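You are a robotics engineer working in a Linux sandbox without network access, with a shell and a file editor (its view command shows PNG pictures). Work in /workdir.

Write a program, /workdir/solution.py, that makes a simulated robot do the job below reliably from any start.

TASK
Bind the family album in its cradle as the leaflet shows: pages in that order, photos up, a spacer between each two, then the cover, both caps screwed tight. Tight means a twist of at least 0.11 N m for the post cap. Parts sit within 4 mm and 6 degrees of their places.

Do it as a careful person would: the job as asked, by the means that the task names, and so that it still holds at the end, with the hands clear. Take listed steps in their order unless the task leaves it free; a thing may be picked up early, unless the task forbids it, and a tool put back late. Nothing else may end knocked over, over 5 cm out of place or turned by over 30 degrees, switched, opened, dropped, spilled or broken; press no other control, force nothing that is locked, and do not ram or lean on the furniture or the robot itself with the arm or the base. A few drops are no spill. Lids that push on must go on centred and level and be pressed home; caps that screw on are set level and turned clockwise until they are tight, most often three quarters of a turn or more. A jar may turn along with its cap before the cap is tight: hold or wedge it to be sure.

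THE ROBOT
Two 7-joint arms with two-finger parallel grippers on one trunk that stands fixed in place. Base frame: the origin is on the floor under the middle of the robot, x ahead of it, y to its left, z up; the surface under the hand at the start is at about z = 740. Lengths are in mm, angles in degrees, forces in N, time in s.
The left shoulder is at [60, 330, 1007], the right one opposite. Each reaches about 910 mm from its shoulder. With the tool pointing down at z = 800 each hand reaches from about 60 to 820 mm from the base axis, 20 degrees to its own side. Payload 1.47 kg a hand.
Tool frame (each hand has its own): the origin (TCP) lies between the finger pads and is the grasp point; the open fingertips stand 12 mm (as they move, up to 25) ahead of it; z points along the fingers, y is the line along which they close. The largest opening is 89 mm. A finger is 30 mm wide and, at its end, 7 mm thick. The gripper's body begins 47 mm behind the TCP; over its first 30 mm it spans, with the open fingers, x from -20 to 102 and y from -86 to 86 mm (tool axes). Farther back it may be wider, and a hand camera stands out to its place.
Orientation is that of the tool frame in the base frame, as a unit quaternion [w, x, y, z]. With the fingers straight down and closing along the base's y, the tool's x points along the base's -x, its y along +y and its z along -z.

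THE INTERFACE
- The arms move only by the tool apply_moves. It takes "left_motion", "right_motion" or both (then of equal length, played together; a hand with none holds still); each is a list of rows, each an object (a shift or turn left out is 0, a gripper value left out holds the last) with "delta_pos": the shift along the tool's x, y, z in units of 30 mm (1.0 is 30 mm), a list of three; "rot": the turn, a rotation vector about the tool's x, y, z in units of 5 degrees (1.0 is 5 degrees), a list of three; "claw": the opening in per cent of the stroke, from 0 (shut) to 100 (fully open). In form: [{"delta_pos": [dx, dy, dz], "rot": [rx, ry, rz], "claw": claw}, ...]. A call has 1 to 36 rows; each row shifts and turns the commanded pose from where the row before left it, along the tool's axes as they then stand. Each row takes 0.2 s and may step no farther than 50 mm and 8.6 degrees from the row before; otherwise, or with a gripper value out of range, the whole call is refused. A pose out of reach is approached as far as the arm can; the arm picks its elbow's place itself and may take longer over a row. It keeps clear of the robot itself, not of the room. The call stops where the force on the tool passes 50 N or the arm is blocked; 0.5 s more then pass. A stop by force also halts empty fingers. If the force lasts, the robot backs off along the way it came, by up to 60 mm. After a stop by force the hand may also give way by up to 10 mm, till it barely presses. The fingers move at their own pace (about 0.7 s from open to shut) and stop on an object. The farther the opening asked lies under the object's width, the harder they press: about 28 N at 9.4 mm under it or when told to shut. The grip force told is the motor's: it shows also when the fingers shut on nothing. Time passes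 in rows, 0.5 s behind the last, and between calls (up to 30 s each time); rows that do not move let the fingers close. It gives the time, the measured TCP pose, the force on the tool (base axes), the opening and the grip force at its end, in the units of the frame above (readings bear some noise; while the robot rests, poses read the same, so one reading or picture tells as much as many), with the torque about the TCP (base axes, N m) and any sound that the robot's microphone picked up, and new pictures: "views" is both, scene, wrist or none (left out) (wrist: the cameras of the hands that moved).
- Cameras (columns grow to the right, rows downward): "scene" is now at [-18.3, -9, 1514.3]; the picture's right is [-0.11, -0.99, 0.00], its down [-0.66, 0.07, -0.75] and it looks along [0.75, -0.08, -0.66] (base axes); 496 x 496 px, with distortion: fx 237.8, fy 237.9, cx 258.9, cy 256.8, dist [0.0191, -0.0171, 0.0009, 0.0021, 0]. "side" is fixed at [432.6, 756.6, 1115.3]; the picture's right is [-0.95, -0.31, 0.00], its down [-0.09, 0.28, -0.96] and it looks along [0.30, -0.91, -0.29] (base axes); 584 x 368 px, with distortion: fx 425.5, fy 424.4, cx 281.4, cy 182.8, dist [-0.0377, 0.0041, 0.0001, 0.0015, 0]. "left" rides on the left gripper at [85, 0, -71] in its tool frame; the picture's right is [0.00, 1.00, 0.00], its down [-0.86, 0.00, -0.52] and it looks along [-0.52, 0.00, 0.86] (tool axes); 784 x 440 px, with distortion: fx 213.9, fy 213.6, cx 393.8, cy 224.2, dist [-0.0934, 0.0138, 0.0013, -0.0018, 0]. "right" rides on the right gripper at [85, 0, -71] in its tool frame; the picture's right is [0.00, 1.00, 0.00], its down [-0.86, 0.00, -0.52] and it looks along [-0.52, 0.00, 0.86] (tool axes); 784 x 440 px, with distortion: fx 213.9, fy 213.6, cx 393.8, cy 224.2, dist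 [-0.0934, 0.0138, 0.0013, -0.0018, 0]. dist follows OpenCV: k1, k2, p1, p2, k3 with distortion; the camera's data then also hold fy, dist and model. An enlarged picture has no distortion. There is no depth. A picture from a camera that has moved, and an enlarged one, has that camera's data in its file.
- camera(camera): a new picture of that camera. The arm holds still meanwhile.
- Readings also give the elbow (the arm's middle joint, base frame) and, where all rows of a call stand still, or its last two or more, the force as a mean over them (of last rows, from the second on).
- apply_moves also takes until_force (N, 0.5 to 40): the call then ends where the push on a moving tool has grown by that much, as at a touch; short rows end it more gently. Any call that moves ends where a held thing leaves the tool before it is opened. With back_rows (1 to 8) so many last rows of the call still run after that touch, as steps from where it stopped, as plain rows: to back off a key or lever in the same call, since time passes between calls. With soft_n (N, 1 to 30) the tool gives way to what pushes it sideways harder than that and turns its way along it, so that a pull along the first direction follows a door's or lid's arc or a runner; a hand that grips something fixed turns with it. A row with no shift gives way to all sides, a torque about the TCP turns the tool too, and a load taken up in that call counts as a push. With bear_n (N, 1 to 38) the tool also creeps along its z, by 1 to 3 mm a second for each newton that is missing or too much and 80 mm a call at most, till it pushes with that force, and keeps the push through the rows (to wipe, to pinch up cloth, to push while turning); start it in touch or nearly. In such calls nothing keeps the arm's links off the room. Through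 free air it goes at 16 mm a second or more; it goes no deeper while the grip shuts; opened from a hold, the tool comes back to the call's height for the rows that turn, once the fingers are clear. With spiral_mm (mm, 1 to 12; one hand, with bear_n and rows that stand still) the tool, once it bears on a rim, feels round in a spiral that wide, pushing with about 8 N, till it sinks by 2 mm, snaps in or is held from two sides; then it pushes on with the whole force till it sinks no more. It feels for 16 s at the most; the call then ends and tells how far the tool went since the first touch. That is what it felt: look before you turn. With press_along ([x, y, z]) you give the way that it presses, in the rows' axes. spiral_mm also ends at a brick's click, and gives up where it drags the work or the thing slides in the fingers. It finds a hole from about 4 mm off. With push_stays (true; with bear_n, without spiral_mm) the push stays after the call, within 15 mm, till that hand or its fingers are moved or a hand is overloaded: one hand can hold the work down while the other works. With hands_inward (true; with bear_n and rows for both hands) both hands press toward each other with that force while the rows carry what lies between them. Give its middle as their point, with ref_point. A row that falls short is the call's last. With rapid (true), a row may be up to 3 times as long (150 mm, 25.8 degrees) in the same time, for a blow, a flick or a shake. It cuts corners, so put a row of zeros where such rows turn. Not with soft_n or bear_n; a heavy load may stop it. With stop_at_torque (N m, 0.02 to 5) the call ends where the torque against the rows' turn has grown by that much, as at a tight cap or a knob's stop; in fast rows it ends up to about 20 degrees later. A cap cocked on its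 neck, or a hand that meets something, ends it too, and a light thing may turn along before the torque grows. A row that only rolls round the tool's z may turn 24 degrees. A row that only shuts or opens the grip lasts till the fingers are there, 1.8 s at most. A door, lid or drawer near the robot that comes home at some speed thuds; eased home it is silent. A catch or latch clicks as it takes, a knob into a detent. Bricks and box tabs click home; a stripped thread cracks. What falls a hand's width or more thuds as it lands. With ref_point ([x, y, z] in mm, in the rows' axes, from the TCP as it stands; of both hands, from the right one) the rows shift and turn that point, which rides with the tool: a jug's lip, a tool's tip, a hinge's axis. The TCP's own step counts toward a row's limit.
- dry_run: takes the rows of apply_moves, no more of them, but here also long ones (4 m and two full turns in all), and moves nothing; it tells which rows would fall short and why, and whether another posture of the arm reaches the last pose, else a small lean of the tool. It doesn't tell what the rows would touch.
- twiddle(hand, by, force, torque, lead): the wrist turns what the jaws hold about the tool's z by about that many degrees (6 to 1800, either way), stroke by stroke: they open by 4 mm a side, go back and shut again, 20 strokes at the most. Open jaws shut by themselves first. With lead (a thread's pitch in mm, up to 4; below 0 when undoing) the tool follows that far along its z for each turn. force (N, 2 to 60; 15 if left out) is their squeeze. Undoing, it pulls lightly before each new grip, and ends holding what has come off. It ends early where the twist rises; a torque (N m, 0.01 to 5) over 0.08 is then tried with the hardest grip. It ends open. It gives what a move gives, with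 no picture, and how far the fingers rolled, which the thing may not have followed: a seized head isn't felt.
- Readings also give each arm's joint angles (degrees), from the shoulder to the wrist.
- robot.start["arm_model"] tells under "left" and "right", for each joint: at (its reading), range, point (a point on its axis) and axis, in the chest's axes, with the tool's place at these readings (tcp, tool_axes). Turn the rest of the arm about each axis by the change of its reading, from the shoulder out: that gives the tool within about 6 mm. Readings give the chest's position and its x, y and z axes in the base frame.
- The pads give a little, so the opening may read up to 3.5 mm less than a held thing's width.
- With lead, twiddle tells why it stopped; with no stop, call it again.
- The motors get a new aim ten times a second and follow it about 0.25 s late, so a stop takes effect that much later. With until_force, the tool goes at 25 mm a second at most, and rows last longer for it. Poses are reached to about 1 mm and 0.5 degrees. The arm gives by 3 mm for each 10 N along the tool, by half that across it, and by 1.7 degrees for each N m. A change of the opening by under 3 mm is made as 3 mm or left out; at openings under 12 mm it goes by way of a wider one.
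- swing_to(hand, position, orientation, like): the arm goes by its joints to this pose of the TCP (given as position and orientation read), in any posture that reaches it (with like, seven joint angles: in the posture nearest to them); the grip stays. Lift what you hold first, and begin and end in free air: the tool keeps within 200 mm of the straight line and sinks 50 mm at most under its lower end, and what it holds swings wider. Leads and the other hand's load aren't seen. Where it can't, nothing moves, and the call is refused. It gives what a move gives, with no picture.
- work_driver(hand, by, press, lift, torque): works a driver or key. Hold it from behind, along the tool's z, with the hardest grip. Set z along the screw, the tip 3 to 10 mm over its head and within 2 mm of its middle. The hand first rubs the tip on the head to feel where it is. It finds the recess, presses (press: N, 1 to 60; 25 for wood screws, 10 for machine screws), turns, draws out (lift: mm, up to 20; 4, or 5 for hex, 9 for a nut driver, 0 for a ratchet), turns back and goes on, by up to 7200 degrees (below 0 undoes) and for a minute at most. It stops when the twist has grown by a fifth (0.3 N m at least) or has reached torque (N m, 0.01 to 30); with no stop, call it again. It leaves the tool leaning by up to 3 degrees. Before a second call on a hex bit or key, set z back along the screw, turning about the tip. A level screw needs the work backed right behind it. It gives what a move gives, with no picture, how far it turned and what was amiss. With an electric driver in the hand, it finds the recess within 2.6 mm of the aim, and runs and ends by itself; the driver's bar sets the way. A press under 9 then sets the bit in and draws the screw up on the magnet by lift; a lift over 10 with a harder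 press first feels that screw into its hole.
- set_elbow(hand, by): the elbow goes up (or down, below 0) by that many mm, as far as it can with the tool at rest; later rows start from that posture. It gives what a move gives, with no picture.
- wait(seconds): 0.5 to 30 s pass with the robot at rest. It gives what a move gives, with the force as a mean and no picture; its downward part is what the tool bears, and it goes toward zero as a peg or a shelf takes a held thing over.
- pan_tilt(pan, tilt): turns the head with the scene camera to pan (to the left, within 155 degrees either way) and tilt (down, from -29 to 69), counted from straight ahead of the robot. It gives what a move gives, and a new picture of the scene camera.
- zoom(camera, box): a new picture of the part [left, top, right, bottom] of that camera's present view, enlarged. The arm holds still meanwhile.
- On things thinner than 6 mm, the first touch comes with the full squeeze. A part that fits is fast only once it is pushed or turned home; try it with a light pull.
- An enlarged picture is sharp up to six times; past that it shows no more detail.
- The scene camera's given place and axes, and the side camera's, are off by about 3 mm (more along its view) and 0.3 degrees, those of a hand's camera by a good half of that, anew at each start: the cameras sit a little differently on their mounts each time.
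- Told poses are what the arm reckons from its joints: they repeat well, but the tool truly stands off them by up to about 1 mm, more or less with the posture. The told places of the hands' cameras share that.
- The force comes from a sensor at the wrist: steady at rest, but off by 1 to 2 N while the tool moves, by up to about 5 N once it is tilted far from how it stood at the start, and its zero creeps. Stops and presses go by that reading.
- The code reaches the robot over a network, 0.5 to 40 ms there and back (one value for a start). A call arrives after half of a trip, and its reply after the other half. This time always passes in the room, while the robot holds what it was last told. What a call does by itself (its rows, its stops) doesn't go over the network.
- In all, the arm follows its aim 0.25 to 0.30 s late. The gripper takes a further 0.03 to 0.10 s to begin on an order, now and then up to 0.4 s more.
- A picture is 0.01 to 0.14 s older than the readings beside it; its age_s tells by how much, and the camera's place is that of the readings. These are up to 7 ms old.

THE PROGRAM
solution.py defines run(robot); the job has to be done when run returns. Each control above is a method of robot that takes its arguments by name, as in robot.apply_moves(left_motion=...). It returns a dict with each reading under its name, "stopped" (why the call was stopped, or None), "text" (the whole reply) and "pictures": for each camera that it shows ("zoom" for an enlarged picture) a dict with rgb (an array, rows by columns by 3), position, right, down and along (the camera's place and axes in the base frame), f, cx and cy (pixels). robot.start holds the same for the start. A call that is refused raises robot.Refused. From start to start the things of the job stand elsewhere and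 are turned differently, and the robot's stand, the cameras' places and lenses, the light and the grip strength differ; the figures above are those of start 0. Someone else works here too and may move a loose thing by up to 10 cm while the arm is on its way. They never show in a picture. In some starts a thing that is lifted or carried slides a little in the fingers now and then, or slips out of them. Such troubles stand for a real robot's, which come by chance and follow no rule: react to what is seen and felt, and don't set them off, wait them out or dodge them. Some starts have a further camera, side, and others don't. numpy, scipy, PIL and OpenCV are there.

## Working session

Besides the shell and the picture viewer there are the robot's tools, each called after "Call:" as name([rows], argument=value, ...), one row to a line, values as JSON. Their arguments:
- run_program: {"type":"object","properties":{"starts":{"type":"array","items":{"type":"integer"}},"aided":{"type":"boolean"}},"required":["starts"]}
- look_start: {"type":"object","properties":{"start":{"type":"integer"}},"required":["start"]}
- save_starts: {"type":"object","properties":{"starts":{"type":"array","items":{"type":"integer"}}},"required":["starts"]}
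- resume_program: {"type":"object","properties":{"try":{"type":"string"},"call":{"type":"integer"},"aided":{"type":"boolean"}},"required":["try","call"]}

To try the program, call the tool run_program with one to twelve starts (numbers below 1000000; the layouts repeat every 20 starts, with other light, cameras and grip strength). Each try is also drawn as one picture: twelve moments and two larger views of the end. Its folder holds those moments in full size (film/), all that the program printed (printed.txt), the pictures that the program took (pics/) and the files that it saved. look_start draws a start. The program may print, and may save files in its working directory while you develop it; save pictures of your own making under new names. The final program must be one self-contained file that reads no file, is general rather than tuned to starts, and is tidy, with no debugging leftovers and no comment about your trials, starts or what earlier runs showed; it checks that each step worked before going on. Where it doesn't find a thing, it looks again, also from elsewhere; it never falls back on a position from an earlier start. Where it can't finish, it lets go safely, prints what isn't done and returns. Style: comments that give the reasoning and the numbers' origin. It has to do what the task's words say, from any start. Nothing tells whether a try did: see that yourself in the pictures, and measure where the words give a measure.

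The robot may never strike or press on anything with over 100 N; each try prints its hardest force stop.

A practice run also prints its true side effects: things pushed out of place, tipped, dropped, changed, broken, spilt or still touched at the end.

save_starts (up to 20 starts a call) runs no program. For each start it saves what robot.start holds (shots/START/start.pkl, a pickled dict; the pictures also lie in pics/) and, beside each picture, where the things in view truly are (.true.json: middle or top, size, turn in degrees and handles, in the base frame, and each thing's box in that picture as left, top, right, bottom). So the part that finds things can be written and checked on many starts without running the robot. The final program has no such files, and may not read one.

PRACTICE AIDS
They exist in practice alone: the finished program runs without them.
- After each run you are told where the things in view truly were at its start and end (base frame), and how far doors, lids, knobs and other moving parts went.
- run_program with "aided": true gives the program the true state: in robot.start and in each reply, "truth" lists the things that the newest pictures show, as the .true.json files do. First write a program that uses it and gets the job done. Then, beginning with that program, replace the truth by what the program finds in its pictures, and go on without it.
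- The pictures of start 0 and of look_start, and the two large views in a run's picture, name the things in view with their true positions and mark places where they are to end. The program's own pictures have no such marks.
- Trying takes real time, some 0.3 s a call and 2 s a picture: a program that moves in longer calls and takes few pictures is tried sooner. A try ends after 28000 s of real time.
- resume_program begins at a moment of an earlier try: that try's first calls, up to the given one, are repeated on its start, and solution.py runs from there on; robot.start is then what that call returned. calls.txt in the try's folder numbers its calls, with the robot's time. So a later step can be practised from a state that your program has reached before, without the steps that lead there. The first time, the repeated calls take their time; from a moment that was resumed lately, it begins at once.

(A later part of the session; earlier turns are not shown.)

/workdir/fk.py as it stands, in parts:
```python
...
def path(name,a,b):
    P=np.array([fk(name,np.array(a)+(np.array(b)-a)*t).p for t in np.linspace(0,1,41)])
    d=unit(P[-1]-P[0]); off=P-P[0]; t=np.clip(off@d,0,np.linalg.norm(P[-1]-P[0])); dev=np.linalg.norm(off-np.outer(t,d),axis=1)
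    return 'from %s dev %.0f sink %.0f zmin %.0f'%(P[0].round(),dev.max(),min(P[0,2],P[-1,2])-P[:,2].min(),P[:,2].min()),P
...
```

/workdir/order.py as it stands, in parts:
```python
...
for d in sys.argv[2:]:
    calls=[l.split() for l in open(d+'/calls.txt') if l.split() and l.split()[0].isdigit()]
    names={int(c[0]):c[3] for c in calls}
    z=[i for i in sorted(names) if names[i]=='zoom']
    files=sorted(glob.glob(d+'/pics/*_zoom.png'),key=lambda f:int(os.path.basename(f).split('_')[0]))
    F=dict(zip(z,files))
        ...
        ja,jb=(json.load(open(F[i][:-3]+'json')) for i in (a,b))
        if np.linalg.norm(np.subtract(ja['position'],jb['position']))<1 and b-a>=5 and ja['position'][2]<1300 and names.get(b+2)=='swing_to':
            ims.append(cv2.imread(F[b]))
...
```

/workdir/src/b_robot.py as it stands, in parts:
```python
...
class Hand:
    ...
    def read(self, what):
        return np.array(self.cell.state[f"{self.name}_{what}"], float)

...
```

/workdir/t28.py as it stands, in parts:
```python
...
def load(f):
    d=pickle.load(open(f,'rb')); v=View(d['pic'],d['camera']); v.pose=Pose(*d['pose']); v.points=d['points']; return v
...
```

View /workdir/runs/105_start2025/film.png

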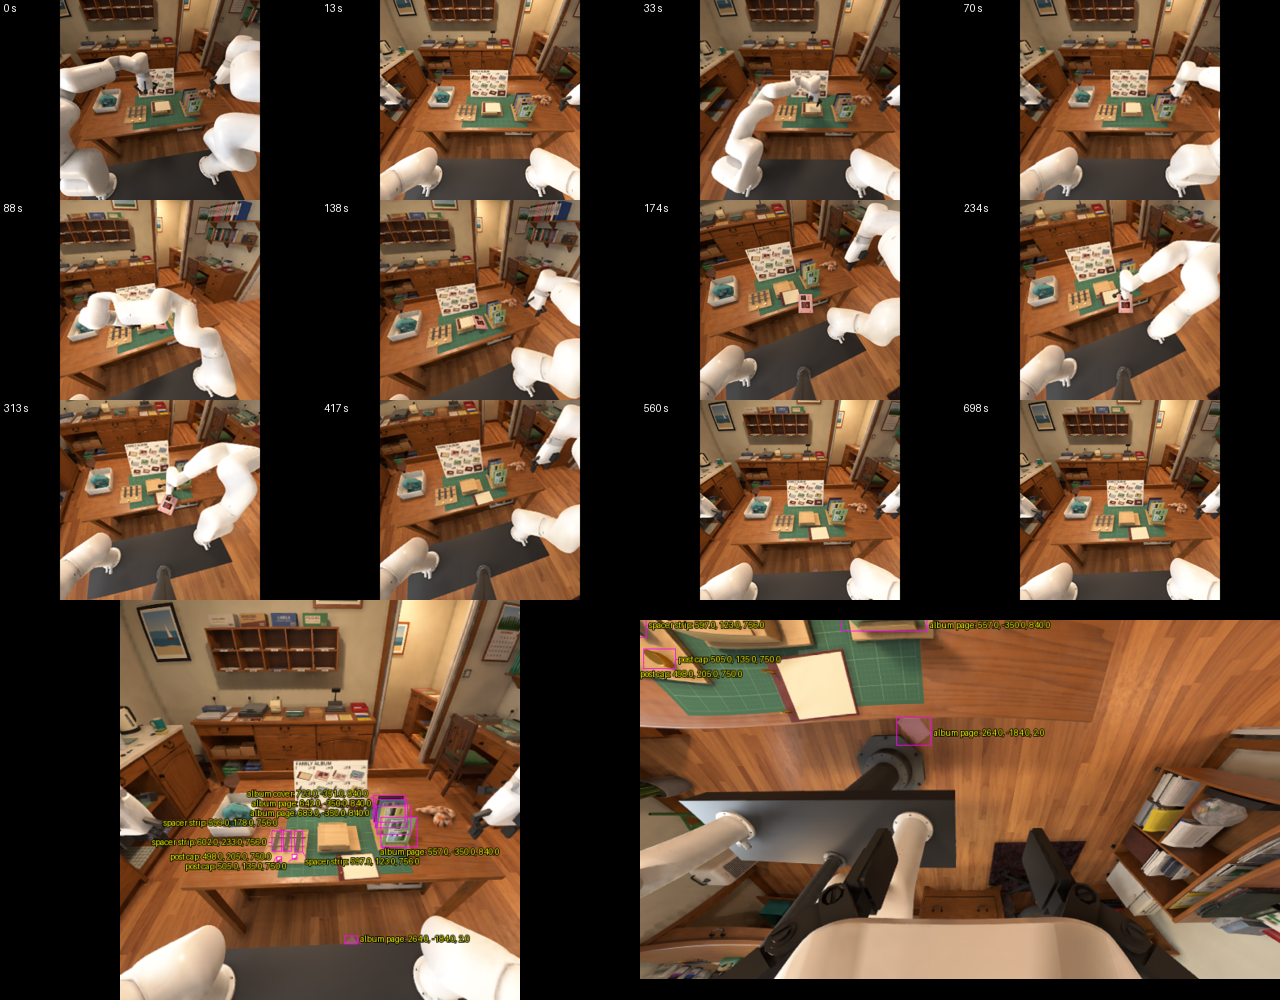

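View /workdir/v/order_a.png

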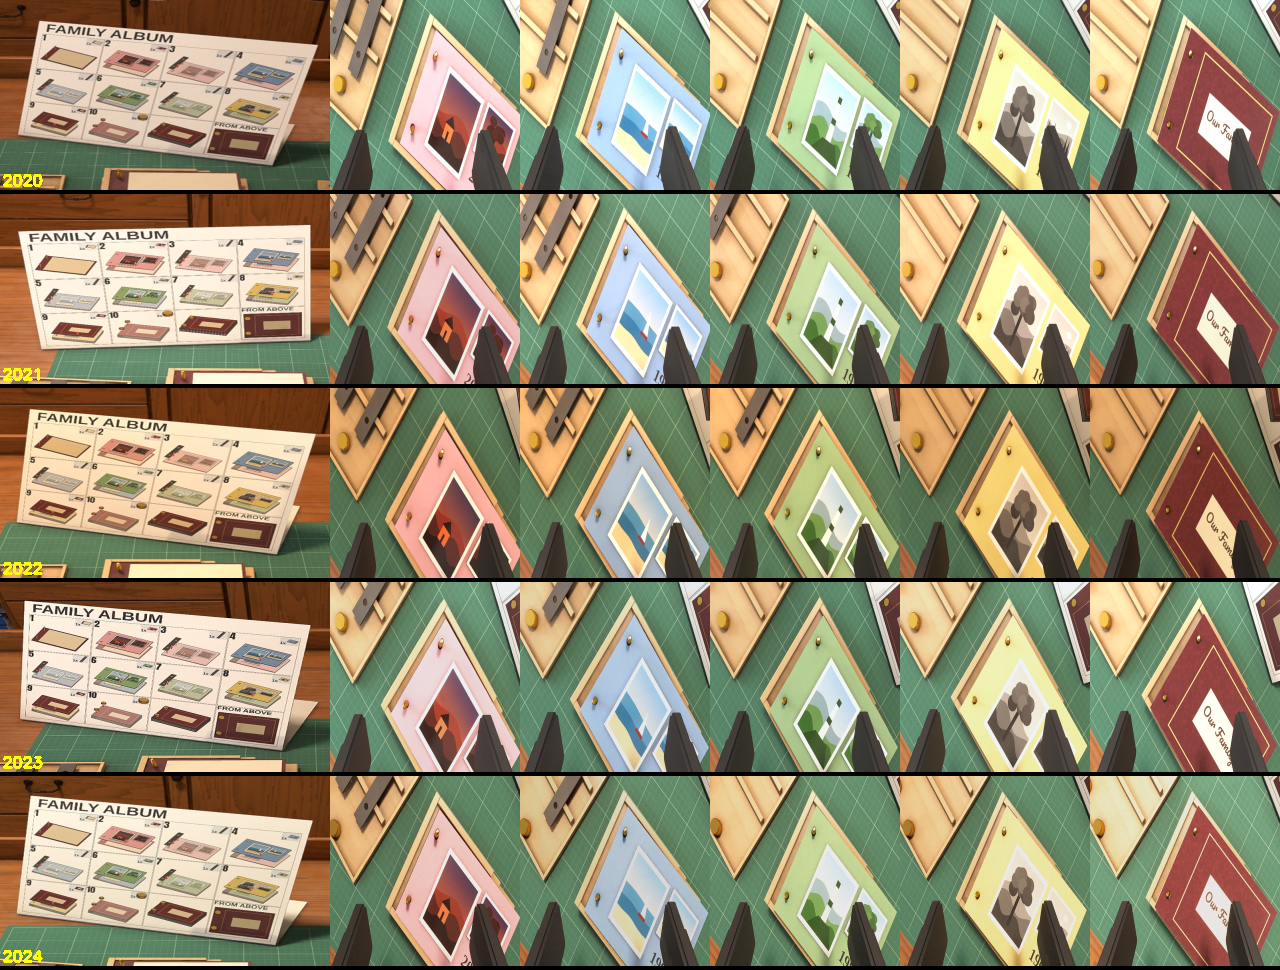

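View /workdir/v/order_b.png

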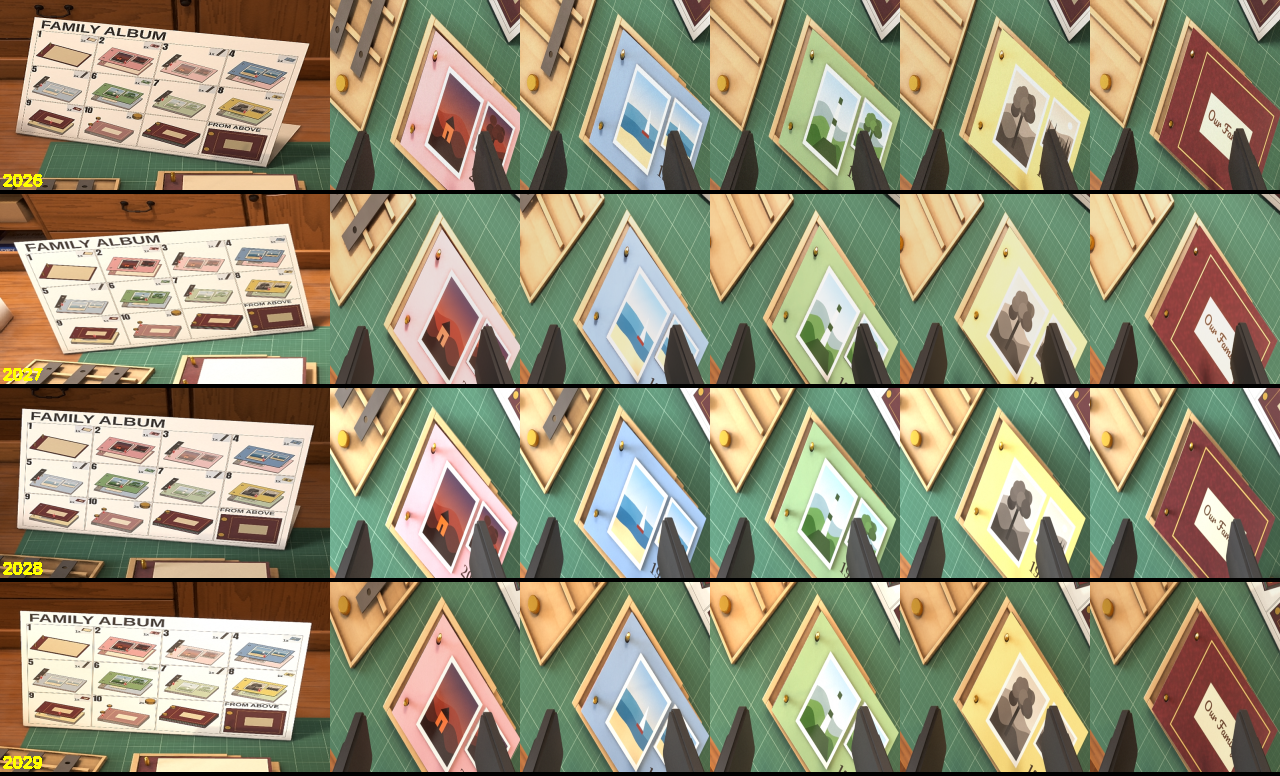

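```bash
cd /workdir && python - <<'E'
import glob,os,json,cv2,numpy as np
d='runs/105_start2025'
calls=[l.split() for l in open(d+'/calls.txt') if l.split() and l.split()[0].isdigit()]
z=[c for c in calls if c[3]=='zoom']
files=sorted(glob.glob(d+'/pics/*_zoom.png'),key=lambda f:int(os.path.basename(f).split('_')[0]))
out=[]
for c,f in zip(z,files):
    j=json.load(open(f[:-3]+'json'))
    if float(c[1])>80 and j['position'][2]>1400 and len(out)<8:
        im=cv2.imread(f);h,w=im.shape[:2]
        im=im[int(h*.12):int(h*.82),int(w*.15):int(w*.85)]
        im=cv2.resize(im,(320,320),interpolation=cv2.INTER_AREA);cv2.putText(im,f'{c[0]} {c[1]}s',(3,16),0,.6,(0,255,255),2);out.append(im)
cv2.imwrite('v/f2025.png',np.vstack([np.hstack(out[:4]),np.hstack(out[4:8])]))
E
```

```text
(no output)
```

View /workdir/v/f2025.png

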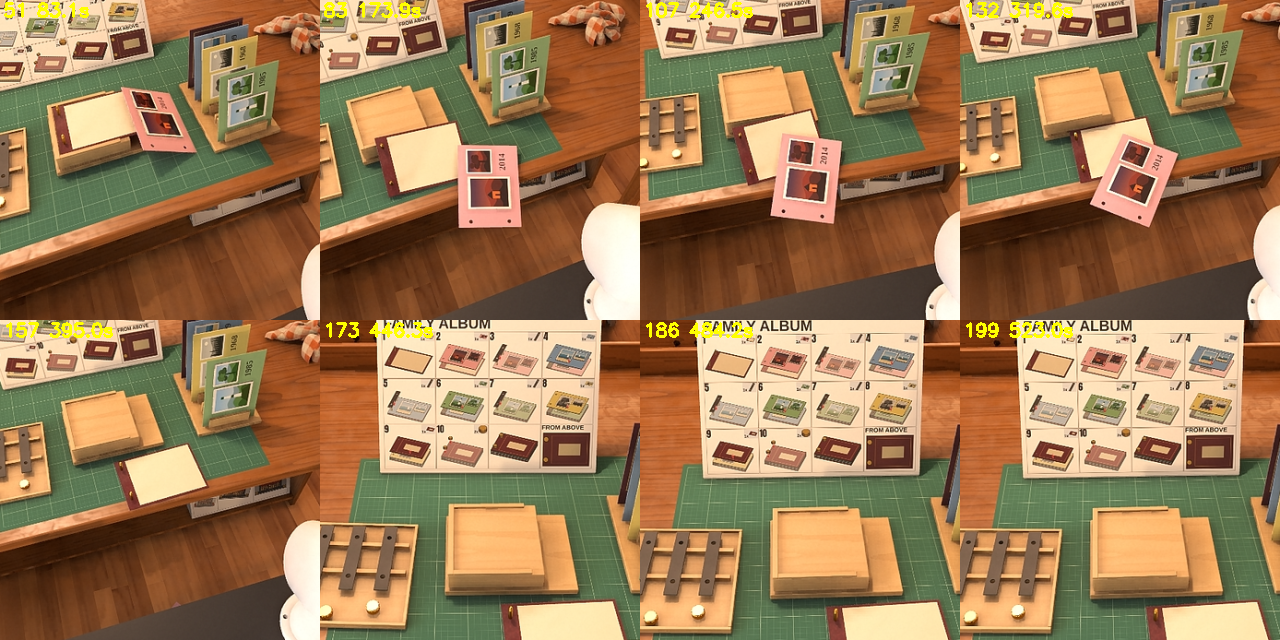

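```bash
cd /workdir && cat src/drop.py src/x18.py; ls runs | awk -F_ '{print $1}' | uniq -c | tail -22 | tr '\n' ' '; echo; grep -a -m3 "see_stray" runs/103_start549/log.txt | cut -c1-260; grep -a -m2 "calibrate" runs/103_start549/log.txt | cut -c1-200
```

```text
# practice harness: let sheets go in mid-carry
DROPS={}; _call3=Cell.call; _JOB=[None]
def _dropcall(self,control,**a):
    job=_JOB[0]
    f=_sys._getframe(2)
    if job and control=='apply_moves' and 'right_motion' in a and f.f_code.co_name=='carry':
        k=5-len(job.sheets); stage=1 if len(f.f_locals['poses'])==10 else 0 if f.f_locals['pace'].get('speed')==100 else -5
        if k in DROPS and int(DROPS[k])==stage:
            share=DROPS.pop(k)%1; rows=a['right_motion']; j=int(share*len(rows))
            rows=[dict(r) for r in rows[:j+3]]
            rows[j]['claw']=9; rows+=[{}]*(j+3-len(rows))
            r=_call3(self,control,right_motion=rows)
            r=_call3(self,control,right_motion=[{'claw':0}])
            r=dict(r); r['stopped']='DROPPED %d at %.2f'%(k,stage+share)
            return r
    return _call3(self,control,**a)
Cell.call=_dropcall
_init=Job.__init__
def _init2(self,robot):
    _init(self,robot); _JOB[0]=self
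    self.rng=np.random.default_rng(int(abs(sum(robot.start['pictures']['scene']['position']))*1000)%100000)
    plan_drops(self)
Job.__init__=_init2
def plan_drops(job): pass
def plan_drops(job):
    r=job.rng; k=int(r.integers(5)); DROPS[k]=float(r.uniform(0.55,1.85))
    print('plan',DROPS); job.last=k
    att=job.attempt
    def attempt(name,step):
        if job.top and 5-len(job.sheets)>k: print('LAID'); return False
        return att(name,step)
    job.attempt=attempt
    import builtins; seen=set()
    def once(*a):
        s=' '.join(map(str,a))
        if s not in seen and not s.startswith('Not done'): seen.add(s); builtins.print(s[:110])
    globals()['print']=once
      1 084       1 085       1 086       1 087       1 088       1 089       1 090      12 091      10 092      10 093      10 094       4 095      12 096       8 097      10 098       1 099      12 100      11 101      10 102      10 103      10 104      10 105 
   #42 see_stray: 5 0.63 p[405.39 -97.29 773.88] r[-22.8 -26.2  94.8] tilt 30.82
   #47 see_stray: 5 0.62 p[405.17 -97.54 774.31] r[103.2 118.3  31.9] tilt 30.25
   #47 see_stray: p[405.17 -97.54 774.31] r[103.2 118.3  31.9] [-0.13  0.99 -0.  ] [ 0.5   0.07 -0.86]
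12 t15 l _dropcall:1995<calibrate:1110 p[430.2, 7.0, 1020.6] q[-6, 4, 49, 105, -3, 72, 8] F[-0.4, -0.1, 0.5] T[0.02, -0.06, 0.02] w88.8 g0   
13 t17 l _dropcall:1995<calibrate:1114 p[510.6, 7.2, 852.8] q[-1, 30, 42, 105, -24, 54, 16] F[-0.5, -0.2, 0.4] T[0.01, -0.08, 0.02] w88.8 g0   
```

```bash
cd /workdir && cat > pa.py <<'E'
import glob,re,numpy as np
for d in sorted(glob.glob('runs/09[1-7]_*')+glob.glob('runs/10[0-3]_*')):
    try: L=open(d+'/log.txt',errors='ignore').read()
    except: continue
    m=re.search(r'see_stray: \d ([\d.]+) p\[([^\]]*)\] r\[[^\]]*\] tilt ([\d.]+)',L)
    c=re.findall(r'calibrate: \[([^\]]*)\]',L)
    if not m or not c: continue
    c=np.array(c[-1].split(),float)[:2]+[0,10]; p=np.array(m[2].split(),float); t=float(m[3])
    rel=p[:2]-c
    if abs(rel[0])<140 and -190<rel[1]<120 and p[2]>752:
        P=open(d+'/printed.txt').read()
        print(d[5:],rel.round(),round(p[2]),t,re.search(r'plan (\S+)',P)[1] if 'plan' in P else '', 'slides',len(re.findall(r'slide: ',L)),'OK' if 'LAID' in P or 'is bound' in P else 'FAIL', '|', P.strip().split('\n')[-1][:60])
E
python pa.py
```

```text
093_start446 [7. 3.] 782 1.44 {0: slides 0 FAIL | Not done: page 1; spacer 1; page 2; spacer 2; page 3; spacer
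094_start469 [  37. -110.] 783 17.46 {0: slides 10 OK | Not done: spacer 1; page 2; spacer 2; page 3; spacer 3; page
094_start470 [-109.  -65.] 770 27.27 {1: slides 7 OK | Not done: spacer 2; page 3; spacer 3; page 4; the cover; squ
101_start529 [-115.  -85.] 771 27.05 {1: slides 8 OK | LAID
101_start530 [ -74. -123.] 785 30.56 {4: slides 7 OK | LAID
101_start531 [  77. -101.] 793 51.73 {3: slides 5 FAIL | page 4: the left hand did not get to [526.  99. 826.]: stopp
101_start534 [ 105. -134.] 771 25.09 {1: slides 4 FAIL | page 2: the album cannot be seen
102_start544 [  39. -163.] 759 2.64 {3: slides 8 OK | LAID
103_start531 [  53. -134.] 779 35.41 {3: slides 8 OK | LAID
103_start549 [-104. -117.] 774 30.82 {2: slides 6 OK | LAID
103_start550 [-112.   15.] 832 53.83 {3: slides 0 FAIL | page 4: it has fallen and cannot be seen
103_start551 [  56. -156.] 809 57.15 {2: slides 60 FAIL | page 3: it cannot be brought to the table's edge
103_start553 [ 5. -3.] 793 3.6 {0: slides 0 FAIL | page 1: it has fallen and cannot be seen
```

```bash
cd /workdir && cmp solution.py runs/105_start2029/solution.py && echo "solution.py is the file that was tried"; grep -n -i -E "open\(|pickle|imwrite|truth|DBG|trial|earlier run|debug" solution.py; grep -c "" solution.py; cat runs/104_start201*/printed.txt runs/105_start202*/printed.txt | grep -c "The album is bound"
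```

```text
solution.py is the file that was tried
1925
19
```

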